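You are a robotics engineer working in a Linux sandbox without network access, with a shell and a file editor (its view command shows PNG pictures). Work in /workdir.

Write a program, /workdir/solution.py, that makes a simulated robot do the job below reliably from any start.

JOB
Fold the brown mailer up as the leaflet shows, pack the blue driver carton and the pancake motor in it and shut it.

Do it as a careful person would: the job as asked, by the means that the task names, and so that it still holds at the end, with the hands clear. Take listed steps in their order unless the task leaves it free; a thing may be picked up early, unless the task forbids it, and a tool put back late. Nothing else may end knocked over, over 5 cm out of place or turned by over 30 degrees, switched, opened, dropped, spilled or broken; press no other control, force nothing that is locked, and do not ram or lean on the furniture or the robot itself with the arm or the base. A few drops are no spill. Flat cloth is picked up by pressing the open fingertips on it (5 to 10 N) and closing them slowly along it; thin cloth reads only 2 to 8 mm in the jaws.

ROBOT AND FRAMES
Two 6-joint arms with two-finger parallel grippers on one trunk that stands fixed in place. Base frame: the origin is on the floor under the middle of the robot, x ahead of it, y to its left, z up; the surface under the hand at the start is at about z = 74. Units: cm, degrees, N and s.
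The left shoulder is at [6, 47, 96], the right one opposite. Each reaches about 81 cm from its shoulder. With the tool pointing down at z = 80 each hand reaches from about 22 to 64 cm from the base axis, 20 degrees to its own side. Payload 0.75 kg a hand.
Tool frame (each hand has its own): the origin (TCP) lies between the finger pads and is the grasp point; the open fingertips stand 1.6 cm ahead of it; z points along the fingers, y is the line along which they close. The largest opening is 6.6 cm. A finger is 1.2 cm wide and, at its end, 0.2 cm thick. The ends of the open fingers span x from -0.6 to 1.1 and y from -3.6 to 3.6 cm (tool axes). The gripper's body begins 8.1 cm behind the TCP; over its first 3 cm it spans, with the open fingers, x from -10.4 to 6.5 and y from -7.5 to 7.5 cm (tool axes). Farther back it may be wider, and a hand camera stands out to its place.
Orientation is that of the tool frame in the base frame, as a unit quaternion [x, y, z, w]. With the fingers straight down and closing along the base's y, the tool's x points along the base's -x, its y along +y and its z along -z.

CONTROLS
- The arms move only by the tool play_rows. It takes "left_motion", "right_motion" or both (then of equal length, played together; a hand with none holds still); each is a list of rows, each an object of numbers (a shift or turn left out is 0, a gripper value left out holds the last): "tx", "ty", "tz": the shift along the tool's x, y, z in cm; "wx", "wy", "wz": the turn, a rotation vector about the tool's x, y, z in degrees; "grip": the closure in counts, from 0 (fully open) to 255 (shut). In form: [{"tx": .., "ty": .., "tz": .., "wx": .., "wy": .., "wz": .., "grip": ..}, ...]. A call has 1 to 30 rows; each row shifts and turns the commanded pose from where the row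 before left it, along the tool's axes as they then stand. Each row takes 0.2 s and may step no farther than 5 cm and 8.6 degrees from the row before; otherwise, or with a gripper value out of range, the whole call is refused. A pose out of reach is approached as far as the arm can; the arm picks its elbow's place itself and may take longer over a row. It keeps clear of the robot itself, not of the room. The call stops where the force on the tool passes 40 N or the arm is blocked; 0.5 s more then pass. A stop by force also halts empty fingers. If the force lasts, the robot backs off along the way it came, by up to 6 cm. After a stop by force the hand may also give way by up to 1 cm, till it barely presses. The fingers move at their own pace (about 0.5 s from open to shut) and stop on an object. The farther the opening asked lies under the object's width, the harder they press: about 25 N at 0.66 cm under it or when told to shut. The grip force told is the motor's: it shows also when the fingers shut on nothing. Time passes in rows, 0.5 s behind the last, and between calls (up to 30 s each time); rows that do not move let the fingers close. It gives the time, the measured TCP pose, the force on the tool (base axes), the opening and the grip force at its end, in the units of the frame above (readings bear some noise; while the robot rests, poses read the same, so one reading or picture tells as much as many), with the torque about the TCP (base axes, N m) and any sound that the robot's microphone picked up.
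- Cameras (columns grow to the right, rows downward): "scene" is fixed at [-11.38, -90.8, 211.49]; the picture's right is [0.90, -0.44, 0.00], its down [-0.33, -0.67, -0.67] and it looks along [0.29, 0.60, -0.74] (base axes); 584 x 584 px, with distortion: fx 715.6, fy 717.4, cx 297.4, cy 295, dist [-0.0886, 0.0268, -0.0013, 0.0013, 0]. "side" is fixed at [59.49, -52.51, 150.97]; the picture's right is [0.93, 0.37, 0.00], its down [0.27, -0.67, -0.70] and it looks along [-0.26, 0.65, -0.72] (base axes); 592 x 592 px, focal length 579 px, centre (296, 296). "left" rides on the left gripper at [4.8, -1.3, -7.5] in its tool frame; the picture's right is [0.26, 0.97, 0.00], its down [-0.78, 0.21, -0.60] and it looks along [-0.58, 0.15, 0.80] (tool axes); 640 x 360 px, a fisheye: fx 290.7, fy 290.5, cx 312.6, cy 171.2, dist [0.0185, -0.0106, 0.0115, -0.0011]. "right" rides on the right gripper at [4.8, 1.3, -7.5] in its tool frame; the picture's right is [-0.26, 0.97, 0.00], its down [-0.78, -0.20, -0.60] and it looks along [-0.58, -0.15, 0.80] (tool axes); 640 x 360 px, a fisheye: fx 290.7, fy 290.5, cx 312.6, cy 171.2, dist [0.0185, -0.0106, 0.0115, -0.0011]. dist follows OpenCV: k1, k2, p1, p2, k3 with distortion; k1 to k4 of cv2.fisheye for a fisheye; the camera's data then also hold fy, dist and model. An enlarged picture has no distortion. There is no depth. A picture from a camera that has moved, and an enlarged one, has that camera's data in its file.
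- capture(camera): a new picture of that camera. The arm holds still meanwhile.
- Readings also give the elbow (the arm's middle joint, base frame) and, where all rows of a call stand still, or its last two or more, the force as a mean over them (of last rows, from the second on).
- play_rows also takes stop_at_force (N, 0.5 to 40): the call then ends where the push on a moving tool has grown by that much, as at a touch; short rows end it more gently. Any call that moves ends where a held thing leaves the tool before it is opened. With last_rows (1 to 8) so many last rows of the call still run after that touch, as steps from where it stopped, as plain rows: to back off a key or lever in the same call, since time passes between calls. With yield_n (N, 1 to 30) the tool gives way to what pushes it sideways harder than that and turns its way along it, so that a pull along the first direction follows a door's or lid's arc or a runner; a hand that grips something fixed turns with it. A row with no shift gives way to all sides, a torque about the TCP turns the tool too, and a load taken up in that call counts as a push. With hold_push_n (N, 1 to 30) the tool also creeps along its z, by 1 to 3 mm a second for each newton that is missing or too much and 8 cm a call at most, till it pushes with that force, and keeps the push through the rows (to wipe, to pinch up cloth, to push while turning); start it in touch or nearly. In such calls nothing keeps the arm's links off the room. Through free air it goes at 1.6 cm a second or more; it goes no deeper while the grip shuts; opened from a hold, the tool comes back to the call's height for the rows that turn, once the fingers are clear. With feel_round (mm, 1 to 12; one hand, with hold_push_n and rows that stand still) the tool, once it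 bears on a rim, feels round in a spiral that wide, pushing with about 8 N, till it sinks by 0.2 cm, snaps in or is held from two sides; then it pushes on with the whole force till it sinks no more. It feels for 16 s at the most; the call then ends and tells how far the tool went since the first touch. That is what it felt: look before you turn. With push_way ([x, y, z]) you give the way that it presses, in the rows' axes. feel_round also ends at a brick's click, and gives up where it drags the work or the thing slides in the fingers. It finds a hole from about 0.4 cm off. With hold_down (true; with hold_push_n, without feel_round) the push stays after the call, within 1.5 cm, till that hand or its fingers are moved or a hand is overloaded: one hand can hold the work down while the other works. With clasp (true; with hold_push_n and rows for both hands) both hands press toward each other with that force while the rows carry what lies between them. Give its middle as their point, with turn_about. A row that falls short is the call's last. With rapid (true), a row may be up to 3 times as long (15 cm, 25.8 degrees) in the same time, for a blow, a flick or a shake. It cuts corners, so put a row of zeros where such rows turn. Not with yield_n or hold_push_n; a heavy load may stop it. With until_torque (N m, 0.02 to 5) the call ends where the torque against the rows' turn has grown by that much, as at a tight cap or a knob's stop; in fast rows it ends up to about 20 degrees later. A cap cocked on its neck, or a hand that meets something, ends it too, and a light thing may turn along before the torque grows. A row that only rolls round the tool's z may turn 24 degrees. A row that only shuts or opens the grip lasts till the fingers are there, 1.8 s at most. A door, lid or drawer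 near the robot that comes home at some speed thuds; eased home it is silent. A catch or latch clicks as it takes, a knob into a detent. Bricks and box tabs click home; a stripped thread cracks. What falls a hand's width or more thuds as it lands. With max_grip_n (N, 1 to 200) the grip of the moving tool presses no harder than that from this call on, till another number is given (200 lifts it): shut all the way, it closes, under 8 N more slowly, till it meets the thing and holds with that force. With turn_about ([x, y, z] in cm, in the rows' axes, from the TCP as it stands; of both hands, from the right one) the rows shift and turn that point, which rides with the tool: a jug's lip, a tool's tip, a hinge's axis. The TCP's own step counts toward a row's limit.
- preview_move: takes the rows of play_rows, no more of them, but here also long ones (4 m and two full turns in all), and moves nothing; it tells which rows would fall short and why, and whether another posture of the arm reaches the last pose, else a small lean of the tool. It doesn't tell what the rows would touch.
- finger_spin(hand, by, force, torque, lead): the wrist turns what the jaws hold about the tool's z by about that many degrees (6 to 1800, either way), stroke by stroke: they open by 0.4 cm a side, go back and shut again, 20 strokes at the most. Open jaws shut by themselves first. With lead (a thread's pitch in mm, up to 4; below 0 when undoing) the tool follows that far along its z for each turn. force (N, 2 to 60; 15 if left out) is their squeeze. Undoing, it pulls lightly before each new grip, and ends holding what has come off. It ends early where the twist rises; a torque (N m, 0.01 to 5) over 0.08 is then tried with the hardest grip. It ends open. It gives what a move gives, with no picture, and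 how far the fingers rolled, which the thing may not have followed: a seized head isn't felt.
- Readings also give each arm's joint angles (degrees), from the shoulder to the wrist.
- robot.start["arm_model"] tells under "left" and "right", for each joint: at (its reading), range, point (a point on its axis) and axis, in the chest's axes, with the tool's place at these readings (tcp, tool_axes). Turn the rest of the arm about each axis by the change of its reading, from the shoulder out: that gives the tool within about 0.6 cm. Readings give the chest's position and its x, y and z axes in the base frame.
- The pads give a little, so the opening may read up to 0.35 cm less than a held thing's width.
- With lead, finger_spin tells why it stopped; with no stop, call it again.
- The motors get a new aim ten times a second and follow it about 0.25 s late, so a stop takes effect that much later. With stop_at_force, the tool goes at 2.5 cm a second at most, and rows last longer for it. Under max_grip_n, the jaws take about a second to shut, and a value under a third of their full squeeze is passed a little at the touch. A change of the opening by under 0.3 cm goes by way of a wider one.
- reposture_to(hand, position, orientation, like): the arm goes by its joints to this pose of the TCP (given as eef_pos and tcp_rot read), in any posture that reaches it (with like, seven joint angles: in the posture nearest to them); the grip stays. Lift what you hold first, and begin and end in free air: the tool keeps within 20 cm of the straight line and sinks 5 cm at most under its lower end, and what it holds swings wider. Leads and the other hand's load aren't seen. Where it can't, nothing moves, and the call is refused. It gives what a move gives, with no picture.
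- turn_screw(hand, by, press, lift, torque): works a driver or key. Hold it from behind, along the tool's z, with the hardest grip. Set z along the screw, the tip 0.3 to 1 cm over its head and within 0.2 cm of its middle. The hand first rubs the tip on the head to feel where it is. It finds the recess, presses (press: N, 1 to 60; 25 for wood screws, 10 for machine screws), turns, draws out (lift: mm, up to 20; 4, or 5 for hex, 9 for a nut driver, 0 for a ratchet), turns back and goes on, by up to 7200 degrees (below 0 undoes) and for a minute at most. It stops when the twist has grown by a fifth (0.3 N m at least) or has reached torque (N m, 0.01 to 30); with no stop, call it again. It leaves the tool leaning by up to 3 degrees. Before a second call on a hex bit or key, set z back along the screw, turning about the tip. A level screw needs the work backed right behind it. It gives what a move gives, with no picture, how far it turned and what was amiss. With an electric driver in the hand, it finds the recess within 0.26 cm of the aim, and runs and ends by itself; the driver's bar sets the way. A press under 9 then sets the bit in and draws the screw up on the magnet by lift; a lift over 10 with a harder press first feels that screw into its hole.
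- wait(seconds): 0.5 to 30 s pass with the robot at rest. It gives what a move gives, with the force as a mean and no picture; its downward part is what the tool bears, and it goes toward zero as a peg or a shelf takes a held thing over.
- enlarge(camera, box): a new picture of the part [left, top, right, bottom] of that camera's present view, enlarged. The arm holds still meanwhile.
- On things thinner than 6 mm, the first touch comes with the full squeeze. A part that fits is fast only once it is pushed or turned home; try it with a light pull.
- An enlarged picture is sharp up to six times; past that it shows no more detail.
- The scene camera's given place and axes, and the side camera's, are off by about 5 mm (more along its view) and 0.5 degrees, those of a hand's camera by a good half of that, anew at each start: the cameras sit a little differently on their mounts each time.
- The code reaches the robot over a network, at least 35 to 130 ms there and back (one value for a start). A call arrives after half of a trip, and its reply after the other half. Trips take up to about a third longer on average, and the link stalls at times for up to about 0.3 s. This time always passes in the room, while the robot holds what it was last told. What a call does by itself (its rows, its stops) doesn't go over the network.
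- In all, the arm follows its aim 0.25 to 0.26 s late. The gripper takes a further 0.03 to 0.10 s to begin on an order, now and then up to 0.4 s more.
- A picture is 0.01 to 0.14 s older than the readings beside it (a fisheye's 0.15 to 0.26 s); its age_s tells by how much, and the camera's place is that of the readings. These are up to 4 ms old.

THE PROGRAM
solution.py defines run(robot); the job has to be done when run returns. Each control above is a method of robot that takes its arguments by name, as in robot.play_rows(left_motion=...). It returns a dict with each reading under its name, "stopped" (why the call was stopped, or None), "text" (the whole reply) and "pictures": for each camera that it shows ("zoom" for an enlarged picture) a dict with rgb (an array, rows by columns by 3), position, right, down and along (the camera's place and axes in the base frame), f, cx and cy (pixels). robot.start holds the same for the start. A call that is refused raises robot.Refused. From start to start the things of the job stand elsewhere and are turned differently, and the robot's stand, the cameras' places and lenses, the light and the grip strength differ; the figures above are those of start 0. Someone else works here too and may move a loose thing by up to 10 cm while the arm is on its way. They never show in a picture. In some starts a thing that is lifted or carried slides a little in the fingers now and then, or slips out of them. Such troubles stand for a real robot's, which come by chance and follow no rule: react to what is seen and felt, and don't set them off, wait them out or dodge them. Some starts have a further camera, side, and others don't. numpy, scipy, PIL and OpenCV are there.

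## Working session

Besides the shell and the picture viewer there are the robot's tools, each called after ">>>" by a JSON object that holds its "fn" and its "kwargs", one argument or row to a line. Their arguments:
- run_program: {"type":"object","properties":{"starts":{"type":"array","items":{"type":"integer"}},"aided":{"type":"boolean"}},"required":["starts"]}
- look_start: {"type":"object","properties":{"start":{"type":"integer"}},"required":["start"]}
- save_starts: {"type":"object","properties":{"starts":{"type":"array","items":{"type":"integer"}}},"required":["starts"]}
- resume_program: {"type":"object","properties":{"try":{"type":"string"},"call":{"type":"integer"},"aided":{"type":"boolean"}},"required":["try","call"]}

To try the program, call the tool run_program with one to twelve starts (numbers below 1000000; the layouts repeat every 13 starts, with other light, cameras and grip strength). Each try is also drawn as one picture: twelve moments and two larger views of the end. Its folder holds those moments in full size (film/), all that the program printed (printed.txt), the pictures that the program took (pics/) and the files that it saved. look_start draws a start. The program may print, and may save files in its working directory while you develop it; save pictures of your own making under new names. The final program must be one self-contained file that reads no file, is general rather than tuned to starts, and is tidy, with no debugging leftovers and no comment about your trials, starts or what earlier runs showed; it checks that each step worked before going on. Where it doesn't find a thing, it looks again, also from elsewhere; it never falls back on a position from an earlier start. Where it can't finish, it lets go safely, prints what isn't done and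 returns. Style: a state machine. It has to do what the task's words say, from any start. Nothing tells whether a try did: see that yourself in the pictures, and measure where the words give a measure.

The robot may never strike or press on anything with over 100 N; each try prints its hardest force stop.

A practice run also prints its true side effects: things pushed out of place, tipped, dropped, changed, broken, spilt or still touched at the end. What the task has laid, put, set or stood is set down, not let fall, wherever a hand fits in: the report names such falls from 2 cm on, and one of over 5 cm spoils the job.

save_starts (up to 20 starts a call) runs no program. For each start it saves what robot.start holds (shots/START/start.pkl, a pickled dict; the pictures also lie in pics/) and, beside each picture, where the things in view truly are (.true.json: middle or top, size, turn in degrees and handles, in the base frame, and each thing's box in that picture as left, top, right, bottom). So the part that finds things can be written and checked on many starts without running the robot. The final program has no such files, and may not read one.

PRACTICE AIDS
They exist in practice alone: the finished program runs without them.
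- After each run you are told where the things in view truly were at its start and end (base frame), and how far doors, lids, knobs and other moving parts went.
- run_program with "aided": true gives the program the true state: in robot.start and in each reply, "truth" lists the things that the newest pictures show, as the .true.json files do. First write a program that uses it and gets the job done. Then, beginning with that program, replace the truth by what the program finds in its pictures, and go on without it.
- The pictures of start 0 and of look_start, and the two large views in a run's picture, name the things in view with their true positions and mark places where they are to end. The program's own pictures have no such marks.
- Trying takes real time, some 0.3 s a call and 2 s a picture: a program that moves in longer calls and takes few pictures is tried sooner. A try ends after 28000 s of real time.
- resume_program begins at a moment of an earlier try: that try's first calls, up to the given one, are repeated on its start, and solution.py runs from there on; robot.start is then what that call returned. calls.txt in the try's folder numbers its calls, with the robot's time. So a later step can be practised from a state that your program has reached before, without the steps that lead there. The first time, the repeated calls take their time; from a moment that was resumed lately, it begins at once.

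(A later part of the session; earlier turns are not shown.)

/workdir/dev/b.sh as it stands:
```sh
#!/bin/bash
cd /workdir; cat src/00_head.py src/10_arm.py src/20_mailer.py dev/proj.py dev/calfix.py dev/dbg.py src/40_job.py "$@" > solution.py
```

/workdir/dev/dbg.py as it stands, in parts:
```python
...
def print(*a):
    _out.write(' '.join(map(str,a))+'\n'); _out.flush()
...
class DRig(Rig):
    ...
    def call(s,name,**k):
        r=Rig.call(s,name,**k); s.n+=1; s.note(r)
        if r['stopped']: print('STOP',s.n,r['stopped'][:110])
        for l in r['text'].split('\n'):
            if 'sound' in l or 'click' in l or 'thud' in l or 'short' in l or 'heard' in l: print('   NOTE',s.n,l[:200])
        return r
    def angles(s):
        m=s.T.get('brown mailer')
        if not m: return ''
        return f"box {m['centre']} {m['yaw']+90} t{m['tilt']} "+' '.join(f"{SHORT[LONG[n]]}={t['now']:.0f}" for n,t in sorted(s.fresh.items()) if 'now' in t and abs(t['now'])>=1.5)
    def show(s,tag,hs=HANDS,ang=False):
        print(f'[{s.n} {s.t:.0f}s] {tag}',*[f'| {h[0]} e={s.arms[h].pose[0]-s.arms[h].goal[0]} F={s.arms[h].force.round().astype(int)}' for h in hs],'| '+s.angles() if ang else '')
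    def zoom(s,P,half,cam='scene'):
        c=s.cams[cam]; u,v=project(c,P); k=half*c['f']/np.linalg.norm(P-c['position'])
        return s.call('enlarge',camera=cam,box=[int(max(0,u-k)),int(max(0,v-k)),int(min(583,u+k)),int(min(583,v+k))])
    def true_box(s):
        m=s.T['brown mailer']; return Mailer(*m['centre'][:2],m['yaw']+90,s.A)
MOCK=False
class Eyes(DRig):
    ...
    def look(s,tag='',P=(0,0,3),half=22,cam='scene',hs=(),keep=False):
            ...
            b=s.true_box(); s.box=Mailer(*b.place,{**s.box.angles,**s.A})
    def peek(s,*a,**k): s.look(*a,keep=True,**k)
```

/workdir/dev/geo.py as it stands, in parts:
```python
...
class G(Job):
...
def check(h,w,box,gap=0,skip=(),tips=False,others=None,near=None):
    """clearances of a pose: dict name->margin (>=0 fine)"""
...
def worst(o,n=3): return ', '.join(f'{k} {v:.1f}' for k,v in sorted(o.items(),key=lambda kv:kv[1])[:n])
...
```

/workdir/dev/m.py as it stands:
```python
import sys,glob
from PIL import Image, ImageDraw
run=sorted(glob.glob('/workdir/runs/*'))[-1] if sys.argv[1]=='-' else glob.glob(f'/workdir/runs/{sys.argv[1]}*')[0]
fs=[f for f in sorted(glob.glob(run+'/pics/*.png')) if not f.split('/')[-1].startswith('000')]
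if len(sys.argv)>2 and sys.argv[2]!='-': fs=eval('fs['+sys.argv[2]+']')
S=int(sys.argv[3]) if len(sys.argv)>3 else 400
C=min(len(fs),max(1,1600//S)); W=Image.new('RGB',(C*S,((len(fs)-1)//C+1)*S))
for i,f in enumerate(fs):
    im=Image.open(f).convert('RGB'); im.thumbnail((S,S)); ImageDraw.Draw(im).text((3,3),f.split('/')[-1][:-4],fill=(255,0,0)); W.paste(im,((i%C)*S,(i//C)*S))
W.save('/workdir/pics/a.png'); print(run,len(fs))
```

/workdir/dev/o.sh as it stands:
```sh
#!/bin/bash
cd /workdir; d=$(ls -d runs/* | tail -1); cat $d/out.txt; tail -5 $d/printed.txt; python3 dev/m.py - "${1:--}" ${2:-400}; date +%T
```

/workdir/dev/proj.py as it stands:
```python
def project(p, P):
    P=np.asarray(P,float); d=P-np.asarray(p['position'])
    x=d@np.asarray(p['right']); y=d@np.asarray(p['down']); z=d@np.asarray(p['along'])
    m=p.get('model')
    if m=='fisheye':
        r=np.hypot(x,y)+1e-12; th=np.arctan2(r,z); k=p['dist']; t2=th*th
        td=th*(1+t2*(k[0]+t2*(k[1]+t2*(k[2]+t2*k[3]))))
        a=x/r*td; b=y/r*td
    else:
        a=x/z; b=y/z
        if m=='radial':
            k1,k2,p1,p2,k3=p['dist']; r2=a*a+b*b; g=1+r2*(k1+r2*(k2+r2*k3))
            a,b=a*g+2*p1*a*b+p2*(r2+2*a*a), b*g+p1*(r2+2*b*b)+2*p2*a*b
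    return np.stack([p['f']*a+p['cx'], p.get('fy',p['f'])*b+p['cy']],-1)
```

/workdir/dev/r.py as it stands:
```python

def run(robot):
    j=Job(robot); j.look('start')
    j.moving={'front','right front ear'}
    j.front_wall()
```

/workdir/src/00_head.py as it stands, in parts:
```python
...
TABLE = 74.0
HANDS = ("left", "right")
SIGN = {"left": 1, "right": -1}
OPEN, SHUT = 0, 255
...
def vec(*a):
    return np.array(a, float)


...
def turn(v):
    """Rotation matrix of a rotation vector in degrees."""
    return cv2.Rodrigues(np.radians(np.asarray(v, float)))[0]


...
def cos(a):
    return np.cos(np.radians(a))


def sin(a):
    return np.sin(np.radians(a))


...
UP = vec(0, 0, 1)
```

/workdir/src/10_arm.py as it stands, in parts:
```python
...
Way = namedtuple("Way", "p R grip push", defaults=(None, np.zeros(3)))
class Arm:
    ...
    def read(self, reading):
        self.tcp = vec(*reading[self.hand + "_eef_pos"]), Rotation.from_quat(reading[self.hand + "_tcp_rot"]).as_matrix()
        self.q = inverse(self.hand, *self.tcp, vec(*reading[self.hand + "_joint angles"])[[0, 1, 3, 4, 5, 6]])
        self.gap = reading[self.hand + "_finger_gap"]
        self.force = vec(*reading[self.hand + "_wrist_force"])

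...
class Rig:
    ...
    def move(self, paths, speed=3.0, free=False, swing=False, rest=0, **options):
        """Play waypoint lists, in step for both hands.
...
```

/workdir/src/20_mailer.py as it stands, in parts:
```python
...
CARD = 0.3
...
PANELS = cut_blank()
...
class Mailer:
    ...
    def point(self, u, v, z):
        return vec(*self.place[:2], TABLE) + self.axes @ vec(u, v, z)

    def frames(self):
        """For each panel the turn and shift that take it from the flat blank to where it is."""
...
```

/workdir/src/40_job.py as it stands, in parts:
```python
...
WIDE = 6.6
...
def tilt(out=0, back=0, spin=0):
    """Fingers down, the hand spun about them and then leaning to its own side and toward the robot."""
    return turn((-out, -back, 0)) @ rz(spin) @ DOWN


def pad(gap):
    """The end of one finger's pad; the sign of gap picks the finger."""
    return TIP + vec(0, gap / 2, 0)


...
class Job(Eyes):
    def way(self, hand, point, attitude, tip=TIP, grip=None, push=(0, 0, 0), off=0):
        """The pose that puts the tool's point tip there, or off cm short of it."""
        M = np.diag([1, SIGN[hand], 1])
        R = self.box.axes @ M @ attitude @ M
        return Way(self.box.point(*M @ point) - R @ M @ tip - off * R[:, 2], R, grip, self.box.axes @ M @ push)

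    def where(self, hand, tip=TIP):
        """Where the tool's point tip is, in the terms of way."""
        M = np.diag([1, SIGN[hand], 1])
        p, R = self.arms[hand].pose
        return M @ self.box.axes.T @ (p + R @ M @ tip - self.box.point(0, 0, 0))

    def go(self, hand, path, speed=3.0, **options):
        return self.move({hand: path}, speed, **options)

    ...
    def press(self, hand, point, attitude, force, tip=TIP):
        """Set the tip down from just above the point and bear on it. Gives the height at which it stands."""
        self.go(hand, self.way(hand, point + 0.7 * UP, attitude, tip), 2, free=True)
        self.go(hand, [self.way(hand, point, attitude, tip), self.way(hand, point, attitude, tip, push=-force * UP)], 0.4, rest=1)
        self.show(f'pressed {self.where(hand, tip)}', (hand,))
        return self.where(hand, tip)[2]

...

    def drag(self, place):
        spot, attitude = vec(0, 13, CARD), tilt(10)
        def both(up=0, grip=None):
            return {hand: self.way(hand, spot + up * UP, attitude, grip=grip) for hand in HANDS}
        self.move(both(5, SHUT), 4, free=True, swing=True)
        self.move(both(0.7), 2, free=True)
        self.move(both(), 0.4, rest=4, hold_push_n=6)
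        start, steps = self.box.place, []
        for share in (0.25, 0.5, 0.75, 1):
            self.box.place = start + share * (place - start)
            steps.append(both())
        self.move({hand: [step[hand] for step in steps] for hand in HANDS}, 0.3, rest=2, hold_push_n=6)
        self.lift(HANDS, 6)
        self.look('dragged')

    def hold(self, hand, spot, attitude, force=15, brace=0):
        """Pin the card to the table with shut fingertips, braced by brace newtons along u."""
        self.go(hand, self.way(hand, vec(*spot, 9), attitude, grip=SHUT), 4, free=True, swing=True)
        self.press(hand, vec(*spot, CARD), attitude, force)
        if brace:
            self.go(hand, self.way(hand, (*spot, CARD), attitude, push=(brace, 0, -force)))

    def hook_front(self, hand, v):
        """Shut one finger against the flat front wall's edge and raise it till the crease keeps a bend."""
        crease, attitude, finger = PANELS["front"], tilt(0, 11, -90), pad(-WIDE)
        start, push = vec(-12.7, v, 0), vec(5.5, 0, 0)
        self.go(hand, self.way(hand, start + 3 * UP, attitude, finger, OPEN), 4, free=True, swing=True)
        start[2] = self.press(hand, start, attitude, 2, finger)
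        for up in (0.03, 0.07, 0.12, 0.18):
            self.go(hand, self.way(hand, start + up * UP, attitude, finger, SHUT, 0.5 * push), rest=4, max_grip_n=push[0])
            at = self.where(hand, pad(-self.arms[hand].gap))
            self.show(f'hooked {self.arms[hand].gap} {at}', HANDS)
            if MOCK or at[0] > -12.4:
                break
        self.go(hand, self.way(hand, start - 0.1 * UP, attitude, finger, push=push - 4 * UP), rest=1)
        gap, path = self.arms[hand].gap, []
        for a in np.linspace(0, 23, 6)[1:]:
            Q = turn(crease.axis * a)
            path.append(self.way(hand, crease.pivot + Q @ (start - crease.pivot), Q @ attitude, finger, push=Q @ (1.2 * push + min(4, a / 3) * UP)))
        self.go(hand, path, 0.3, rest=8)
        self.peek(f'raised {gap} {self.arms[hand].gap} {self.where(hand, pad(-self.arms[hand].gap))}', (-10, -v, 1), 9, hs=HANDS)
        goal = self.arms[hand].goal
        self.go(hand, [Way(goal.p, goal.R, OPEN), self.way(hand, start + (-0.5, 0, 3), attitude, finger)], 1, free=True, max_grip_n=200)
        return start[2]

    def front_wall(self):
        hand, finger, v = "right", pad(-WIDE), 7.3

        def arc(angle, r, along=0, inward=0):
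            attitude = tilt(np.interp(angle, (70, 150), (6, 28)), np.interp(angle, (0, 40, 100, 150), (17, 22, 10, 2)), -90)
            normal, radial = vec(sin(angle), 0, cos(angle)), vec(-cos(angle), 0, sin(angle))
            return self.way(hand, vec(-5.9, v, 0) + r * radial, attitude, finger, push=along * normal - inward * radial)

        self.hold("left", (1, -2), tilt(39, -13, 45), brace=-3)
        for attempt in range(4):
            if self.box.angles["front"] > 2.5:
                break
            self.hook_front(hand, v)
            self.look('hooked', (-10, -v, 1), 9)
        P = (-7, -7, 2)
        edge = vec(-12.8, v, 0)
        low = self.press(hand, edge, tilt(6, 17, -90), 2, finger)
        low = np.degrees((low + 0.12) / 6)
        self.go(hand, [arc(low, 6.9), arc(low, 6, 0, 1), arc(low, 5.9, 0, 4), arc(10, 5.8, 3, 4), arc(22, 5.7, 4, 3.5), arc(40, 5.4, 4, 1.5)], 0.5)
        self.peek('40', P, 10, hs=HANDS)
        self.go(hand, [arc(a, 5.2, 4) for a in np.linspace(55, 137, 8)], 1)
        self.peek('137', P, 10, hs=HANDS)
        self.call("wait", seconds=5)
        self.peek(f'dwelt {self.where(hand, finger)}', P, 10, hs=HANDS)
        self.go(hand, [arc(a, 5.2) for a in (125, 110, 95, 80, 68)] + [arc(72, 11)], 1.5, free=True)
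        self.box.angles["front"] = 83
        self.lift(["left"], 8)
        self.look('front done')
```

```bash
cd /workdir; python3 - <<'EOF'
s=open('src/40_job.py').read()
s=s.replace('''        self.go(hand, path, 0.3, rest=8)
''','''        self.show('seated')
        for w in path:
            self.go(hand, w, 0.3)
            self.show(f'{self.arms["left"].q} {self.arms["left"].tcp[0]} {self.arms[hand].gap} {self.where(hand, pad(-self.arms[hand].gap))}')
        self.go(hand, w, 0.3, rest=6)
''')
open('src/40_job.py','w').write(s)
s=open('dev/dbg.py').read()
s=s.replace("print('STOP',s.n,r['stopped'][:110])","print('STOP',s.n,r['stopped'][:110] if not VERBOSE else r['text'])").replace('MOCK=False','MOCK=False; VERBOSE=True')
open('dev/dbg.py','w').write(s)
EOF
dev/b.sh dev/r.py
```

```text
(no output)
```

>>> {"fn": "resume_program", "kwargs": {
  "try": "039_start7",
  "call": 19,
  "aided": true
}}

```text
start 7: the program crashed; ended at 51 s after 11 calls; force stops 1, the hardest at 40 N; side effects: none; picture: runs/041_start7/film.png
truly, at the start (base frame, cm): brown mailer middle [30.1, 9.2, 74.1], turned -80.0 degrees; blue driver carton middle [46.9, 43.0, 74.9], turned -20.0 degrees; brown mailer inside top [30.5, 9.3, 74.3], turned -80.0 degrees; pancake motor middle [35.3, -25.2, 74.9], turned -84.0 degrees; brown mailer left lid wing middle [45.8, 23.3, 74.1], turned to 0.0 degrees (shut 90.0, open 0.0); brown mailer right outer wall middle [32.4, -3.6, 74.1], turned to -0.0 degrees (shut 90.0, open 0.0); brown mailer right front ear middle [23.5, -4.3, 74.1], turned to -0.0 degrees (shut 90.0, open 0.0); brown mailer right wall top middle [33.0, -7.0, 74.1], turned to 0.0 degrees (shut 90.0, open 0.0); brown mailer left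 back ear middle [36.7, 22.7, 74.1], turned to 0.0 degrees (shut 90.0, open 0.0); brown mailer right inner wall middle [33.7, -10.4, 74.1], turned to 0.0 degrees (shut 90.0, open 0.0); brown mailer front wall middle [21.2, 7.6, 74.1], turned to 0.0 degrees (shut 90.0, open 0.0); brown mailer right back ear middle [41.0, -1.1, 74.1], turned to 0.0 degrees (shut 90.0, open 0.0); brown mailer left inner wall middle [26.5, 28.8, 74.1], turned to 0.0 degrees (shut 90.0, open 0.0); brown mailer left wall top middle [27.2, 25.4, 74.1], turned to 0.0 degrees (shut 90.0, open 0.0); brown mailer back wall middle [39.0, 10.8, 74.1], turned to -0.0 degrees (shut 90.0, open 0.0); brown mailer left outer wall middle [27.8, 22.0, 74.1], turned to -0.0 degrees (shut 90.0, open 0.0)
truly, at the end (base frame, cm): brown mailer middle [35.2, 8.4, 74.1], turned -65.0 degrees; blue driver carton middle [46.9, 43.0, 74.9], turned -20.0 degrees; brown mailer inside top [35.6, 8.6, 74.3], turned -65.0 degrees; pancake motor middle [35.3, -25.2, 74.9], turned -84.0 degrees; brown mailer right front ear middle [32.4, -6.3, 74.2], turned to 0.2 degrees (shut 90.0, open 0.0); brown mailer front wall middle [27.1, 4.6, 74.2], turned to 0.9 degrees (shut 90.0, open 0.0); brown mailer back wall middle [43.4, 12.3, 74.2], turned to 0.0 degrees (shut 90.0, open 0.0); brown mailer right outer wall middle [40.8, -3.3, 74.2], turned to 0.2 degrees (shut 90.0, open 0.0); brown mailer right back ear middle [48.5, 1.3, 74.2], turned to 0.4 degrees (shut 90.0, open 0.0); brown mailer left outer wall middle [29.6, 20.2, 74.2], turned to 0.2 degrees (shut 90.0, open 0.0); brown mailer right wall top middle [42.3, -6.5, 74.2], turned to 0.2 degrees (shut 90.0, open 0.0); brown mailer left back ear middle [38.1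, 23.2, 74.2], turned to 0.2 degrees (shut 90.0, open 0.0); brown mailer lid middle [51.4, 16.1, 74.2], turned to -0.1 degrees (shut 90.0, open 0.0); brown mailer left front ear middle [22.0, 15.5, 74.2], turned to 0.0 degrees (shut 90.0, open 0.0); brown mailer right inner wall middle [43.8, -9.6, 74.2], turned to -0.0 degrees (shut 90.0, open 0.0); brown mailer left wall top middle [28.1, 23.3, 74.2], turned to 0.4 degrees (shut 90.0, open 0.0)
truly, parts that move: brown mailer left lid wing turns from 90 (shut) to 0 (open) degrees: 0 at the start, 0 to 0 on the way, 0 at the end; brown mailer right outer wall turns from 90 (shut) to 0 (open) degrees: -0 at the start, -0 to 0.2 on the way, 0.2 at the end; brown mailer right front ear turns from 90 (shut) to 0 (open) degrees: -0 at the start, -0 to 0.2 on the way, 0.2 at the end; brown mailer right wall top turns from 90 (shut) to 0 (open) degrees: 0 at the start, 0 to 0.3 on the way, 0.2 at the end; brown mailer left back ear turns from 90 (shut) to 0 (open) degrees: 0 at the start, 0 to 0.2 on the way, 0.2 at the end; brown mailer right inner wall turns from 90 (shut) to 0 (open) degrees: 0 at the start, 0 to 0 on the way, -0 at the end; brown mailer front wall turns from 90 (shut) to 0 (open) degrees: 0 at the start, 0 to 0.9 on the way, 0.9 at the end; brown mailer right back ear turns from 90 (shut) to 0 (open) degrees: 0 at the start, 0 to 0.4 on the way, 0.4 at the end
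Traceback (most recent call last):
  File "solution.py", line 568, in run
    j.front_wall()
    ~~~~~~~~~~~~^^
  File "solution.py", line 548, in front_wall
    self.hook_front(hand, v)
    ~~~~~~~~~~~~~~~^^^^^^^^^
  File "solution.py", line 528, in hook_front
    self.go(hand, w, 0.3)
    ~~~~~~~^^^^^^^^^^^^^^
  File "solution.py", line 471, in go
    return self.move({hand: path}, speed, **options)
           ~~~~~~~~~^^^^^^^^^^^^^^^^^^^^^^^^^^^^^^^^
  File "solution.py", line 286, in move
    raise Trouble(reply["stopped"])
<run_path>.Trouble: stopped in row 2 (left hand): the force on the tool passed its limit at 40 N (the readings are from after the stop); the commanded pose is now the measured one
```

```bash
cd /workdir; dev/o.sh
```

```text
[1 32s] start | box [35.0, 8.4, 74.2] 24.0 t0 
[4 39s] pressed [ 1.14 -2.22  0.7 ] | l e=[ 0.21 -0.13  0.38] F=[-4  7 24] 
[8 46s] pressed [-12.86   7.4    0.06] | r e=[-0.11 -0.13  0.05] F=[-1 -3 10] 
[9 48s] hooked 4.27 [-12.15   7.17   0.19] | l e=[ 0.23 -0.14  0.38] F=[-1  4 21] | r e=[-0.6  -0.09 -0.13] F=[-4 -1 -2] 
[10 50s] seated | l e=[ 0.25 -0.12  0.38] F=[ 1  3 21] | r e=[-0.85  0.12 -0.21] F=[-8 -4  9] 
STOP 11 time_s: 50.7
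left_eef_pos: [37.74, 8.89, 75.89]
left_tcp_rot: [-0.541, 0.762, -0.319, -0.158]
left_wrist_force: [-0.2, 0.4, 0.7]
left_torque: [-0.12, 0.08, -0.05]
left_finger_gap: 0.01
left_finger_force: 0.1
left_joint angles: [40.1, 37.3, 0.0, 110.8, 94.4, 25.9, 24.0]
left_elbow: [23.54, 31.94, 116.17]
right_eef_pos: [28.23, -1.51, 76.75]
right_tcp_rot: [0.834, -0.55, 0.016, -0.051]
right_wrist_force: [1.7, 4.0, 1.5]
right_torque: [-0.19, 0.12, -0.04]
right_finger_gap: 3.49
right_finger_force: 0.0
right_joint angles: [65.0, 42.0, 0.0, 84.2, -3.6, 48.4, -46.0]
right_elbow: [16.03, -25.16, 114.35]
right joints allow a turn about the tool's z of: [220.0, -130.0]
chest position: [-0.01, 0.02, 96.0]
chest axes: [[1.0, 0.0, 0.0], [0.0, 1.0, 0.0], [0.0, 0.0, 1.0]]
stops so far: 1, the hardest at 40 N
stopped in row 2 (left hand): the force on the tool passed its limit at 40 N (the readings are from after the stop); the commanded pose is now the measured one
    return self.move({hand: path}, speed, **options)
           ~~~~~~~~~^^^^^^^^^^^^^^^^^^^^^^^^^^^^^^^^
  File "solution.py", line 286, in move
    raise Trouble(reply["stopped"])
<run_path>.Trouble: stopped in row 2 (left hand): the force on the tool passed its limit at 40 N (the readings are from after the stop); the commanded pose is now the measured one
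/workdir/runs/041_start7 2
20:55:02
```

```bash
cd /workdir; sed -n '/def hold/,$p' runs/038_start7/solution.py | head -70; cat runs/037_start7/out.txt
```

```text
    def hold(self, hand, spot, attitude, force=15):
        self.go(hand, self.way(hand, vec(*spot, 8), attitude, grip=SHUT), 4, free=True, swing=True)
        self.press(hand, vec(*spot, CARD), attitude, force)

    def hook(self, hand, name, edge, force, angles, dwell=3):
        """Lift a panel off the table by its edge: one finger is shut against the edge and then raised."""
        crease = PANELS[name]
        inward = np.cross(crease.axis, UP)
        attitude, side = (tilt(0, 6, -90), -1) if name == "front" else (tilt(6), 1)
        finger, edge = pad(side * WIDE), vec(*edge, 0)
        start = edge - 0.65 * inward
        self.go(hand, self.way(hand, start + 4 * UP, attitude, finger, OPEN), 4, free=True, swing=True)
        start[2] = edge[2] = self.press(hand, start, attitude, 2, finger)
        push = force * inward
        for up in (0, 0.06, 0.12, 0.18):
            self.go(hand, self.way(hand, start + up * UP, attitude, finger, SHUT, 0.4 * push), rest=4, max_grip_n=force)
            gap = self.arms[hand].gap
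            at = self.where(hand, pad(side * gap))
            self.show(f'hooked {gap} {at}', HANDS)
            if MOCK or (at - edge) @ inward > -0.25:
                break
        self.go(hand, self.way(hand, start - 0.1 * UP, attitude, finger, push=0.9 * push - 4 * UP), rest=1)
        gap = self.arms[hand].gap
        self.show(f'seated {gap} {self.where(hand, pad(side * gap))}', HANDS)
        for a in angles:
            Q = turn(crease.axis * a)
            self.go(hand, self.way(hand, crease.pivot + Q @ (start - crease.pivot), Q @ attitude, finger,
                                   push=Q @ (1.2 * push + min(4, a / 3) * UP)), 0.25, rest=dwell)
            gap = self.arms[hand].gap
            self.peek(f'raised {a} {gap} {self.where(hand, pad(side * gap))}', edge * (1, SIGN[hand], 1), 9, hs=HANDS)
            if gap < 2:
                break
        goal = self.arms[hand].goal
        self.go(hand, [Way(goal.p, goal.R, OPEN), self.way(hand, start - 1.0 * inward + 4 * UP, attitude, finger)], 1, free=True, max_grip_n=200)
        self.look('hooked', edge * (1, SIGN[hand], 1), 9)

def run(robot):
    j=Job(robot); j.look('start')
    j.moving={'front','right front ear'}
    j.hold("left", (0.5, -3.5), tilt(40, -14), 15)
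    j.go('left',j.way('left',(0.5,-3.5,CARD),tilt(40,-14),push=(-3,0,-15)))
    j.hook('right','front',(-12.19,6.5),5.5,(8,14,20,26,33,40),0)
[1 15s] start | box [33.7, 8.5, 74.2] 19.0 t0 
[4 21s] pressed [ 0.68 -3.64  0.51] | l e=[ 0.21 -0.07  0.21] F=[-2  3 19] 
[8 28s] pressed [-13.1    6.74   0.01] | r e=[-0.18 -0.26 -0.01] F=[ 0 -5 12] 
[9 30s] hooked 5.32 [-12.6    6.68   0.04] | l e=[ 0.22 -0.09  0.2 ] F=[-2  4 20] | r e=[-0.32 -0.25 -0.05] F=[ -6 -10   8] 
[10 32s] hooked 3.6 [-12.02   6.61   0.08] | l e=[ 0.23 -0.09  0.2 ] F=[-2  5 20] | r e=[-0.59 -0.29 -0.17] F=[-5 -5  0] 
[11 33s] seated 3.48 [-11.96   6.56   0.03] | l e=[ 0.25 -0.07  0.2 ] F=[ 2  3 18] | r e=[-0.62 -0.24 -0.06] F=[-12 -16  16] 
[13 38s] raised 6 3.49 [-11.79   6.47   0.52] | l e=[ 0.33 -0.03  0.2 ] F=[ 1  4 20] | r e=[-0.52 -0.11 -0.28] F=[-10 -12  -1] | box [34.0, 8.6, 74.1] 19.0 t0 F=4
[15 42s] raised 11 3.48 [-11.75   6.44   1.01] | l e=[ 0.36 -0.02  0.2 ] F=[ 0  4 20] | r e=[-0.56 -0.11 -0.29] F=[-12 -15   0] | box [34.0, 8.6, 74.1] 19.0 t0 F=9
[17 47s] raised 16 0.02 [-7.49  7.44  2.15] | l e=[ 0.36 -0.03  0.2 ] F=[ 0  4 20] | r e=[ 2.01 -0.31  0.34] F=[-3 -6  1] | box [34.0, 8.6, 74.1] 19.0 t0 
[19 49s] hooked | box [34.0, 8.6, 74.1] 19.0 t0 
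```

```bash
cd /workdir; python3 - <<'EOF'
s=open('src/40_job.py').read()
s=s.replace('''        self.show('seated')
        for w in path:
            self.go(hand, w, 0.3)
            self.show(f'{self.arms["left"].q} {self.arms["left"].tcp[0]} {self.arms[hand].gap} {self.where(hand, pad(-self.arms[hand].gap))}')
        self.go(hand, w, 0.3, rest=6)
''','''        self.go(hand, path, 0.3, rest=8)
''')
s=s.replace('''    def drag(self, place):''','''    def back_off(self):
        """Draw both hands out along their fingers and raise them."""
        paths = {}
        for hand, arm in self.arms.items():
            p, R = arm.pose
            out = p - 5 * R[:, 2] * (p[2] < TABLE + 12)
            paths[hand] = [Way(out, R), Way(vec(*out[:2], max(out[2], TABLE + 10)), R)]
        self.move(paths, 1.5, free=True, max_grip_n=200)

    def drag(self, place):''')
open('src/40_job.py','w').write(s)
s=open('dev/dbg.py').read()
s=s.replace('VERBOSE=True','VERBOSE=False')
s+='''
def attempt(j,f,*a,n=2,**k):
    for i in range(n):
        try: return f(*a,**k)
        except Trouble as e:
            print('TROUBLE',str(e)[:80]); j.peek('trouble'); j.back_off(); j.look('backed off')
    raise SystemExit
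'''
open('dev/dbg.py','w').write(s)
EOF
cat > dev/r.py <<'EOF'

def run(robot):
    j=Job(robot); j.look('start')
    j.moving={'front','right front ear'}
    attempt(j,j.front_wall)
EOF
dev/b.sh dev/r.py
```

```text
(no output)
```

>>> {"fn": "resume_program", "kwargs": {
  "try": "039_start7",
  "call": 19,
  "aided": true
}}

```text
start 7: the program ran to its end; ended at 158 s after 83 calls; force stops 1, the hardest at 40 N; side effects: none; picture: runs/042_start7/film.png
truly, at the start (base frame, cm): brown mailer middle [30.1, 9.2, 74.1], turned -80.0 degrees; blue driver carton middle [46.9, 43.0, 74.9], turned -20.0 degrees; brown mailer inside top [30.5, 9.3, 74.3], turned -80.0 degrees; pancake motor middle [35.3, -25.2, 74.9], turned -84.0 degrees; brown mailer left lid wing middle [45.8, 23.3, 74.1], turned to 0.0 degrees (shut 90.0, open 0.0); brown mailer right outer wall middle [32.4, -3.6, 74.1], turned to -0.0 degrees (shut 90.0, open 0.0); brown mailer right front ear middle [23.5, -4.3, 74.1], turned to -0.0 degrees (shut 90.0, open 0.0); brown mailer right wall top middle [33.0, -7.0, 74.1], turned to 0.0 degrees (shut 90.0, open 0.0); brown mailer left back ear middle [36.7, 22.7, 74.1], turned to 0.0 degrees (shut 90.0, open 0.0); brown mailer right inner wall middle [33.7, -10.4, 74.1], turned to 0.0 degrees (shut 90.0, open 0.0); brown mailer front wall middle [21.2, 7.6, 74.1], turned to 0.0 degrees (shut 90.0, open 0.0); brown mailer right back ear middle [41.0, -1.1, 74.1], turned to 0.0 degrees (shut 90.0, open 0.0); brown mailer left inner wall middle [26.5, 28.8, 74.1], turned to 0.0 degrees (shut 90.0, open 0.0); brown mailer left wall top middle [27.2, 25.4, 74.1], turned to 0.0 degrees (shut 90.0, open 0.0); brown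 mailer back wall middle [39.0, 10.8, 74.1], turned to -0.0 degrees (shut 90.0, open 0.0); brown mailer left outer wall middle [27.8, 22.0, 74.1], turned to -0.0 degrees (shut 90.0, open 0.0)
truly, at the end (base frame, cm): brown mailer middle [35.5, 8.4, 74.2], turned -64.0 degrees; blue driver carton middle [46.9, 43.0, 74.9], turned -20.0 degrees; brown mailer inside top [35.9, 8.6, 74.3], turned -64.0 degrees; pancake motor middle [35.3, -25.2, 74.9], turned -84.0 degrees; brown mailer back wall middle [43.6, 12.4, 74.2], turned to 0.0 degrees (shut 90.0, open 0.0); brown mailer right front ear middle [32.8, -6.4, 74.4], turned to 0.0 degrees (shut 90.0, open 0.0); brown mailer front wall middle [27.4, 4.4, 74.4], turned to 3.9 degrees (shut 90.0, open 0.0); brown mailer right outer wall middle [41.2, -3.3, 74.2], turned to 0.1 degrees (shut 90.0, open 0.0); brown mailer left outer wall middle [29.8, 20.1, 74.2], turned to 0.4 degrees (shut 90.0, open 0.0); brown mailer right back ear middle [48.8, 1.4, 74.2], turned to 0.3 degrees (shut 90.0, open 0.0); brown mailer right wall top middle [42.8, -6.4, 74.2], turned to 0.1 degrees (shut 90.0, open 0.0); brown mailer left back ear middle [38.2, 23.2, 74.2], turned to 0.0 degrees (shut 90.0, open 0.0); brown mailer left front ear middle [22.2, 15.4, 74.4], turned to 0.0 degrees (shut 90.0, open 0.0); brown mailer right inner wall middle [44.3, -9.5, 74.2], turned to -0.1 degrees (shut 90.0, open 0.0); brown mailer lid middle [51.6, 16.3, 74.2], turned to -0.0 degrees (shut 90.0, open 0.0); brown mailer left wall top middle [28.2, 23.2, 74.2], turned to 0.3 degrees (shut 90.0, open 0.0)
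truly, parts that move: brown mailer left lid wing turns from 90 (shut) to 0 (open) degrees: 0 at the start, 0 to 0 on the way, 0 at the end; brown mailer right outer wall turns from 90 (shut) to 0 (open) degrees: -0 at the start, -0 to 0.2 on the way, 0.1 at the end; brown mailer right front ear turns from 90 (shut) to 0 (open) degrees: -0 at the start, -0 to -0 on the way, 0 at the end; brown mailer right wall top turns from 90 (shut) to 0 (open) degrees: 0 at the start, 0 to 0.3 on the way, 0.1 at the end; brown mailer left back ear turns from 90 (shut) to 0 (open) degrees: 0 at the start, 0 to 0 on the way, 0 at the end; brown mailer right inner wall turns from 90 (shut) to 0 (open) degrees: 0 at the start, -0.1 to 0 on the way, -0.1 at the end; brown mailer front wall turns from 90 (shut) to 0 (open) degrees: 0 at the start, 0 to 3.9 on the way, 3.9 at the end; brown mailer right back ear turns from 90 (shut) to 0 (open) degrees: 0 at the start, 0 to 0.3 on the way, 0.3 at the end
```

```bash
cd /workdir; dev/o.sh
```

```text
[1 32s] start | box [35.0, 8.4, 74.2] 24.0 t0 
[4 39s] pressed [ 1.07 -2.22  0.7 ] | l e=[ 0.16 -0.16  0.39] F=[-4  6 22] 
[8 46s] pressed [-12.67   7.17   0.06] | r e=[-0.04  0.13  0.07] F=[1 2 9] 
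[9 48s] hooked 4.86 [-12.16   7.35   0.1 ] | l e=[ 0.17 -0.18  0.38] F=[-3  6 22] | r e=[-0.27 -0.16 -0.16] F=[-2  1 -3] 
[12 53s] raised 4.59 0.0 [-7.27  8.15  2.71] | l e=[ 0.3  -0.09  0.39] F=[-1  5 22] | r e=[ 1.82 -0.15  0.7 ] F=[ -8 -12   2] | box [35.2, 8.3, 74.1] 24.0 t0 
[14 55s] hooked | box [35.2, 8.3, 74.1] 24.0 t0 
[17 59s] pressed [-12.71   7.31   0.05] | r e=[-0.01 -0.02  0.06] F=[-1  0  8] 
[18 61s] hooked 4.97 [-12.04   7.68   0.19] | l e=[ 0.31 -0.09  0.39] F=[ 0  4 21] | r e=[ 0.03 -0.38 -0.06] F=[-2  0 -2] 
[21 66s] raised 4.68 0.0 [-7.2   8.22  2.59] | l e=[ 0.31 -0.09  0.39] F=[-1  4 22] | r e=[ 1.91 -0.18  0.58] F=[-4 -6  2] | box [35.3, 8.3, 74.1] 25.0 t0 
[23 68s] hooked | box [35.3, 8.3, 74.1] 25.0 t0 
[26 72s] pressed [-12.78   7.42   0.05] | r e=[-0.03 -0.13  0.04] F=[-4 -7 10] 
[27 73s] hooked 5.33 [-12.18   7.77   0.08] | l e=[ 0.32 -0.09  0.39] F=[-1  5 22] | r e=[ 0.1  -0.44 -0.14] F=[-4 -4 -2] 
STOP 29 stopped in row 6 (left hand): the force on the tool passed its limit at 40 N (the readings are from after the 
TROUBLE stopped in row 6 (left hand): the force on the tool passed its limit at 40 N (th
[30 76s] trouble | box [35.2, 8.4, 74.1] 25.0 t0 
[32 79s] backed off | box [35.2, 8.5, 74.1] 25.0 t0 
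[35 84s] pressed [ 1.11 -2.27  0.72] | l e=[ 0.21 -0.19  0.41] F=[-4  5 23] 
[39 89s] pressed [-12.81   7.21   0.04] | r e=[-0.15  0.04  0.07] F=[-3 -6  8] 
[40 91s] hooked 4.87 [-12.12   7.47   0.11] | l e=[ 0.21 -0.23  0.4 ] F=[-3  9 24] | r e=[-0.18 -0.25 -0.13] F=[-6 -6 -2] 
[43 96s] raised 4.31 0.12 [-7.41  8.25  2.55] | l e=[ 0.29 -0.23  0.41] F=[-2  7 24] | r e=[ 1.79 -0.24  0.55] F=[-5 -7  2] | box [35.4, 8.3, 74.1] 25.0 t0 
[45 98s] hooked | box [35.4, 8.3, 74.1] 25.0 t0 
[48 102s] pressed [-12.81   7.36   0.04] | r e=[-0.07 -0.09  0.03] F=[-1 -1 14] 
[49 103s] hooked 5.11 [-12.04   7.6    0.12] | l e=[ 0.3  -0.24  0.4 ] F=[-1  5 25] | r e=[ 0.05 -0.29 -0.09] F=[-2 -2 -1] 
[52 109s] raised 4.66 0.0 [-7.29  8.24  2.59] | l e=[ 0.31 -0.25  0.41] F=[-1  6 23] | r e=[ 1.85 -0.2   0.59] F=[-3 -4  3] | box [35.4, 8.3, 74.1] 25.0 t0 
[54 111s] hooked | box [35.4, 8.3, 74.1] 25.0 t0 
[57 115s] pressed [-12.68   7.32   0.05] | r e=[ 0.03 -0.02  0.06] F=[ 0 -1  9] 
[58 116s] hooked 4.83 [-12.03   7.64   0.09] | l e=[ 0.31 -0.25  0.4 ] F=[-1  5 24] | r e=[-0.04 -0.36 -0.18] F=[ 0  2 -2] 
[61 122s] raised 4.61 0.01 [-7.26  8.28  2.59] | l e=[ 0.31 -0.27  0.41] F=[-1  6 23] | r e=[ 1.88 -0.22  0.58] F=[-6 -8  2] | box [35.5, 8.3, 74.1] 25.0 t0 
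[63 124s] hooked | box [35.5, 8.3, 74.1] 25.0 t0 
[66 127s] pressed [-12.8    7.32   0.05] | r e=[-0.09 -0.06  0.06] F=[-5 -7 10] 
[67 129s] hooked 4.93 [-12.1    7.76   0.16] | l e=[ 0.32 -0.27  0.4 ] F=[-1  6 23] | r e=[-0.01 -0.47 -0.1 ] F=[-4 -4  1] 
[70 135s] raised 4.82 1.65 [-8.    8.49  2.75] | l e=[ 0.45 -0.19  0.39] F=[ 0  6 23] | r e=[ 2.05 -0.4   0.6 ] F=[-2 -4  2] | box [35.6, 8.3, 74.1] 26.0 t0 F=3
[72 137s] hooked | box [35.6, 8.3, 74.1] 26.0 t0 F=3
[74 140s] pressed [-12.81   7.39   0.14] | r e=[ 0.03 -0.09  0.14] F=[-1 -3  8] 
[76 143s] 40 | l e=[ 0.5  -0.16  0.39] F=[ 0  6 23] | r e=[ 0.97 -0.05  0.71] F=[ 0  2 -6] | box [35.7, 8.4, 74.1] 26.0 t0 F=4
[78 147s] 137 | l e=[ 0.49 -0.17  0.39] F=[ 0  4 22] | r e=[ 0.57 -0.46 -0.3 ] F=[-9 -9  1] | box [35.7, 8.3, 74.1] 26.0 t0 F=4
[80 152s] dwelt [-1.74  7.85  3.3 ] | l e=[ 0.49 -0.18  0.39] F=[ 0  5 23] | r e=[ 0.57 -0.35 -0.24] F=[-2 -2  1] | box [35.7, 8.3, 74.1] 26.0 t0 F=4
[83 158s] front done | box [35.5, 8.4, 74.2] 26.0 t0 F=4
/workdir/runs/042_start7 20
21:00:21
```

```bash
cd /workdir; python3 - <<'EOF'
s=open('src/40_job.py').read()
a=s.index('    def hook_front(self'); b=s.index('    def front_wall(self')
s=s[:a]+'''    def hook(self, hand, crease, edge, heading, attitude, finger, top, force=5, lift=1.5):
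        """Raise a flat flap by friction: a fingertip slides along the table into its edge, pushes on it and goes up."""
        crease, outward, edge = PANELS[crease], vec(cos(heading), sin(heading), 0), vec(*edge, 0)
        start = edge + 0.8 * outward
        self.go(hand, self.way(hand, start + 5 * UP, attitude, finger, OPEN), 4, free=True, swing=True)
        start[2] = edge[2] = self.press(hand, start, attitude, 2, finger)
        self.go(hand, [self.way(hand, edge, attitude, finger, push=-2 * UP - 2 * outward),
                       self.way(hand, edge, attitude, finger, push=-2 * UP - (force + 1) * outward)], 0.25, rest=1)
        self.show(f'hooked {self.where(hand, finger)}')
        path = []
        for a in np.r_[1, np.arange(5, top + 1, 5)]:
            Q = turn(crease.axis * a)
            path.append(self.way(hand, crease.pivot + Q @ (edge - crease.pivot), Q @ attitude, finger, push=Q @ (lift * min(1, a / 15) * UP - force * outward)))
        for i in range(0, len(path), 2):
            self.go(hand, path[i:i + 2], 0.7)
            self.peek(f'raised {self.where(hand, finger)}', (15, 5, 4), 16, hs=HANDS)
        self.go(hand, self.way(hand, crease.pivot + Q @ (edge + 2 * outward - crease.pivot), Q @ attitude, finger), 1, free=True)
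        self.look('hooked')

'''+s[b:]
open('src/40_job.py','w').write(s)
EOF
cat > dev/r.py <<'EOF'

def run(robot):
    j=Job(robot); j.look('start')
    j.moving={'back','lid','tuck','left wing'}
    j.hold('right',(2.5,-2.5),tilt(40,-5),12,brace=2)
    j.hook('left','back',(22.6,10.05),19.5,tilt(0,0,0)@np.eye(3) if 0 else turn(vec(-sin(19.5),cos(19.5),0)*8)@tilt(0,0,-70.5),pad(WIDE),45)
EOF
dev/b.sh dev/r.py; python3 dev/mock.py -v | grep -v '^\['
```

```text
1 hold:520 [51 65 32 40 72 18] r reach 1.0
2 hold:521/press:485 [51 73 31 42 66 13] r reach 0.9; r limit2 -3.3
3 hold:521/press:486 [51 74 30 42 66 13] r reach 0.8; r limit2 -4.3
4 hold:523 [51 74 30 42 66 13] r reach 0.8; r limit2 -4.3
5 hook:529 [ 24  39  79   8  64 -26] 
6 hook:530/press:485 [ 24  44  80   9  59 -27] 
7 hook:530/press:486 [ 24  45  80   9  58 -27] 
8 hook:531 [ 25  44  81   9  58 -26] 
9 hook:539 [ 27  41  85   5  54 -22] 
10 hook:539 [ 31  34  93  -6  47 -12] 
11 hook:539 [ 36  29  99 -20  42   3] 
12 hook:539 [ 42  25 105 -37  42  21] 
13 hook:539 [ 48  23 109 -52  45  38] 
14 hook:541 [ 46  21 109 -51  45  34] 
time 25 calls 14
```

```bash
cd /workdir; cat > dev/s1.py <<'EOF'
exec(open('/workdir/dev/geo.py').read())
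g=G((35,8.4,24))
for spot in ((0,0),(0,1),(1,2)):
    for att in ((15,10,0),(25,10,0),(25,20,0),(30,0,0),(20,20,0),(30,15,0)):
        w=g.way('right',vec(*spot,CARD),tilt(*att)); o,q,P=check('right',w,g.box)
        print('  ',spot,att,q.round(),worst(o,3))
EOF
python3 dev/s1.py
```

```text
   (0, 0) (15, 10, 0) [60. 59. 54.  8. 51. 32.] lim 0.6, reach 1.0, floor 2.9
   (0, 0) (25, 10, 0) [57. 56. 63. 23. 41. 18.] lim 0.9, floor 2.3, q5 2.3
   (0, 0) (25, 20, 0) [59. 51. 74. 20. 25. 19.] q5 0.7, lim 1.4, floor 1.8
   (0, 0) (30, 0, 0) [54. 62. 52. 32. 55. 14.] lim 0.3, reach 0.6, floor 2.4
   (0, 0) (20, 20, 0) [61. 52. 70.  8. 30. 31.] q5 1.2, lim 1.3, floor 2.1
   (0, 0) (30, 15, 0) [57. 53. 72. 34. 30.  7.] lim 1.2, q5 1.2, floor 1.8
   (0, 1) (15, 10, 0) [59. 57. 56.  8. 49. 31.] lim 0.8, reach 1.5, floor 2.9
   (0, 1) (25, 10, 0) [56. 55. 65. 24. 41. 16.] lim 1.0, q5 2.3, floor 2.3
   (0, 1) (25, 20, 0) [58. 50. 76. 22. 24. 17.] q5 0.6, lim 1.5, floor 1.8
   (0, 1) (30, 0, 0) [53. 61. 54. 33. 55. 12.] lim 0.4, reach 1.1, floor 2.4
   (0, 1) (20, 20, 0) [60. 51. 73.  9. 29. 29.] q5 1.1, lim 1.4, floor 2.1
   (0, 1) (30, 15, 0) [56. 52. 74. 36. 30.  4.] q5 1.2, lim 1.3, floor 1.8
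   (1, 2) (15, 10, 0) [58. 58. 55.  9. 50. 29.] lim 0.7, reach 1.3, floor 2.9
   (1, 2) (25, 10, 0) [55. 55. 63. 24. 42. 15.] lim 1.0, floor 2.3, q5 2.4
   (1, 2) (25, 20, 0) [57. 51. 75. 23. 25. 14.] q5 0.7, lim 1.4, floor 1.8
   (1, 2) (30, 0, 0) [51. 62. 52. 32. 56. 11.] lim 0.3, reach 0.7, floor 2.4
   (1, 2) (20, 20, 0) [58. 52. 72. 10. 29. 27.] q5 1.1, lim 1.3, floor 2.1
   (1, 2) (30, 15, 0) [54. 52. 72. 36. 31.  3.] lim 1.3, q5 1.3, floor 1.8
```

```bash
cd /workdir; sed -i "s/j.hold('right',(2.5,-2.5),tilt(40,-5),12,brace=2)/j.hold('right',(0,-0.5),tilt(25,14),12,brace=2)/" dev/r.py; dev/b.sh dev/r.py; python3 dev/mock.py | grep -v '^\['
```

```text
time 24 calls 14
```

>>> {"fn": "resume_program", "kwargs": {
  "try": "039_start7",
  "call": 19,
  "aided": true
}}

```text
start 7: the program ran to its end; ended at 56 s after 21 calls; force stops 0; side effects: spares box is still touched; picture: runs/043_start7/film.png
truly, at the start (base frame, cm): brown mailer middle [30.1, 9.2, 74.1], turned -80.0 degrees; blue driver carton middle [46.9, 43.0, 74.9], turned -20.0 degrees; brown mailer inside top [30.5, 9.3, 74.3], turned -80.0 degrees; pancake motor middle [35.3, -25.2, 74.9], turned -84.0 degrees; brown mailer left lid wing middle [45.8, 23.3, 74.1], turned to 0.0 degrees (shut 90.0, open 0.0); brown mailer right outer wall middle [32.4, -3.6, 74.1], turned to -0.0 degrees (shut 90.0, open 0.0); brown mailer right front ear middle [23.5, -4.3, 74.1], turned to -0.0 degrees (shut 90.0, open 0.0); brown mailer right wall top middle [33.0, -7.0, 74.1], turned to 0.0 degrees (shut 90.0, open 0.0); brown mailer left back ear middle [36.7, 22.7, 74.1], turned to 0.0 degrees (shut 90.0, open 0.0); brown mailer right inner wall middle [33.7, -10.4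, 74.1], turned to 0.0 degrees (shut 90.0, open 0.0); brown mailer front wall middle [21.2, 7.6, 74.1], turned to 0.0 degrees (shut 90.0, open 0.0); brown mailer right back ear middle [41.0, -1.1, 74.1], turned to 0.0 degrees (shut 90.0, open 0.0); brown mailer left inner wall middle [26.5, 28.8, 74.1], turned to 0.0 degrees (shut 90.0, open 0.0); brown mailer left wall top middle [27.2, 25.4, 74.1], turned to 0.0 degrees (shut 90.0, open 0.0); brown mailer back wall middle [39.0, 10.8, 74.1], turned to -0.0 degrees (shut 90.0, open 0.0); brown mailer left outer wall middle [27.8, 22.0, 74.1], turned to -0.0 degrees (shut 90.0, open 0.0)
truly, at the end (base frame, cm): brown mailer middle [35.1, 8.6, 74.1], turned -66.0 degrees; blue driver carton middle [46.9, 43.0, 74.9], turned -20.0 degrees; brown mailer inside top [35.4, 8.7, 74.3], turned -66.0 degrees; pancake motor middle [35.3, -25.2, 74.9], turned -84.0 degrees; brown mailer front wall middle [26.8, 4.9, 74.2], turned to 0.0 degrees (shut 90.0, open 0.0); brown mailer back wall middle [43.4, 12.2, 74.2], turned to 0.4 degrees (shut 90.0, open 0.0); brown mailer left lid wing middle [47.1, 25.9, 74.2], turned to 0.9 degrees (shut 90.0, open 0.0); brown mailer right outer wall middle [40.3, -3.3, 74.2], turned to 0.0 degrees (shut 90.0, open 0.0); brown mailer left outer wall middle [29.8, 20.4, 74.1], turned to 0.0 degrees (shut 90.0, open 0.0); brown mailer left back ear middle [38.4, 23.2, 74.2], turned to 0.0 degrees (shut 90.0, open 0.0); brown mailer right front ear middle [31.8, -6.1, 74.2], turned to 0.0 degrees (shut 90.0, open 0.0); brown mailer right back ear middle [48.1, 1.1, 74.2], turned to 0.0 degrees (shut 90.0, open 0.0); brown mailer left front ear middle [22.0, 16.0, 74.2], turned to 0.0 degrees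 (shut 90.0, open 0.0); brown mailer lid middle [51.5, 15.8, 74.2], turned to -0.6 degrees (shut 90.0, open 0.0); brown mailer right wall top middle [41.7, -6.5, 74.2], turned to 0.3 degrees (shut 90.0, open 0.0); brown mailer left wall top middle [28.4, 23.6, 74.2], turned to 0.6 degrees (shut 90.0, open 0.0)
truly, parts that move: brown mailer left lid wing turns from 90 (shut) to 0 (open) degrees: 0 at the start, -0.1 to 3.1 on the way, 0.9 at the end; brown mailer right outer wall turns from 90 (shut) to 0 (open) degrees: -0 at the start, -0 to -0 on the way, 0 at the end; brown mailer right front ear turns from 90 (shut) to 0 (open) degrees: -0 at the start, -0 to -0 on the way, 0 at the end; brown mailer right wall top turns from 90 (shut) to 0 (open) degrees: 0 at the start, 0 to 0.3 on the way, 0.3 at the end; brown mailer left back ear turns from 90 (shut) to 0 (open) degrees: 0 at the start, 0 to 0 on the way, 0 at the end; brown mailer right inner wall turns from 90 (shut) to 0 (open) degrees: 0 at the start, 0 to 0 on the way, -0 at the end; brown mailer front wall turns from 90 (shut) to 0 (open) degrees: 0 at the start, 0 to 0 on the way, 0 at the end; brown mailer right back ear turns from 90 (shut) to 0 (open) degrees: 0 at the start, 0 to 0 on the way, 0 at the end
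```

```bash
cd /workdir; dev/o.sh
```

```text
[1 32s] start | box [35.0, 8.4, 74.2] 24.0 t0 
[4 38s] pressed [-0.02 -0.68  0.37] | r e=[-0.1   0.15  0.07] F=[-3 -4 17] 
[8 45s] pressed [23.39 10.33 -0.  ] | l e=[ 0.03  0.02 -0.  ] F=[ 1 -2  9] 
[9 47s] hooked [22.58 10.03  0.14] | l e=[-0.04  0.    0.14] F=[ 5  3 -5] | r e=[-0.09  0.17  0.07] F=[-5 -6 19] 
[11 48s] raised [22.56 10.03  1.53] | l e=[0.03 0.   0.08] F=[12 -2 -5] | r e=[-0.09  0.17  0.07] F=[-4 -4 18] | box [35.1, 8.5, 74.1] 24.0 t0 B=4 lid=2
[13 50s] raised [22.05 10.03  4.4 ] | l e=[ 0.02 -0.    0.09] F=[12 -2 -4] | r e=[-0.09  0.17  0.07] F=[-5 -6 18] | box [35.1, 8.5, 74.1] 24.0 t0 B=10 lid=8
[15 51s] raised [21.07 10.05  7.05] | l e=[0.03 0.02 0.01] F=[10 -4 -4] | r e=[-0.08  0.17  0.07] F=[-4 -4 16] | box [35.1, 8.5, 74.1] 24.0 t0 
[17 53s] raised [18.47  9.44  9.38] | l e=[-0.82 -0.95 -0.17] F=[ 7 -6 -4] | r e=[-0.08  0.17  0.07] F=[-4 -5 18] | box [35.1, 8.5, 74.1] 24.0 t0 
[19 54s] raised [16.78  9.59 11.54] | l e=[-0.72 -0.75 -0.24] F=[ 7 -5 -4] | r e=[-0.08  0.18  0.07] F=[-4 -5 17] | box [35.1, 8.6, 74.1] 24.0 t0 
[21 56s] hooked | box [35.1, 8.6, 74.1] 24.0 t0 
/workdir/runs/043_start7 8
21:06:44
```

```bash
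cd /workdir; python3 - <<'EOF'
s=open('src/40_job.py').read()
s=s.replace('''push=-2 * UP - 2 * outward),
                       self.way(hand, edge, attitude, finger, push=-2 * UP - (force + 1) * outward)], 0.25, rest=1)''','''push=-4 * UP - 3 * outward),
                       self.way(hand, edge - 0.1 * UP, attitude, finger, push=-6 * UP - (force + 1) * outward)], 0.25, rest=1)''')
s=s.replace('''        for i in range(0, len(path), 2):
            self.go(hand, path[i:i + 2], 0.7)
            self.peek(f'raised {self.where(hand, finger)}', (15, 5, 4), 16, hs=HANDS)
''','''        self.go(hand, path, 1.6)
        for i in range(4):
            self.peek(f'raised {self.where(hand, finger)} {self.on(hand, finger, "left wing")}', (15, 5, 4), 16, hs=HANDS)
            self.call('wait',seconds=0.5)
''')
open('src/40_job.py','w').write(s)
s=open('dev/dbg.py').read()
s=s.replace('''    def peek(s,*a,**k)''','''    def on(s,hand,tip,panel):
        if MOCK: return ''
        s.zoom(s.box.point(10,0,3),20); b=s.true_box(); b.place=s.box.place; R,t=b.frames()[panel]; p,Q=s.arms[hand].pose
        return R.T@(p+Q@(tip*(1,SIGN[hand],1))-t)
    def peek(s,*a,**k)''')
s=s.replace("{t['now']:.0f}","{t['now']:.1f}")
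open('dev/dbg.py','w').write(s)
EOF
dev/b.sh dev/r.py
```

```text
(no output)
```

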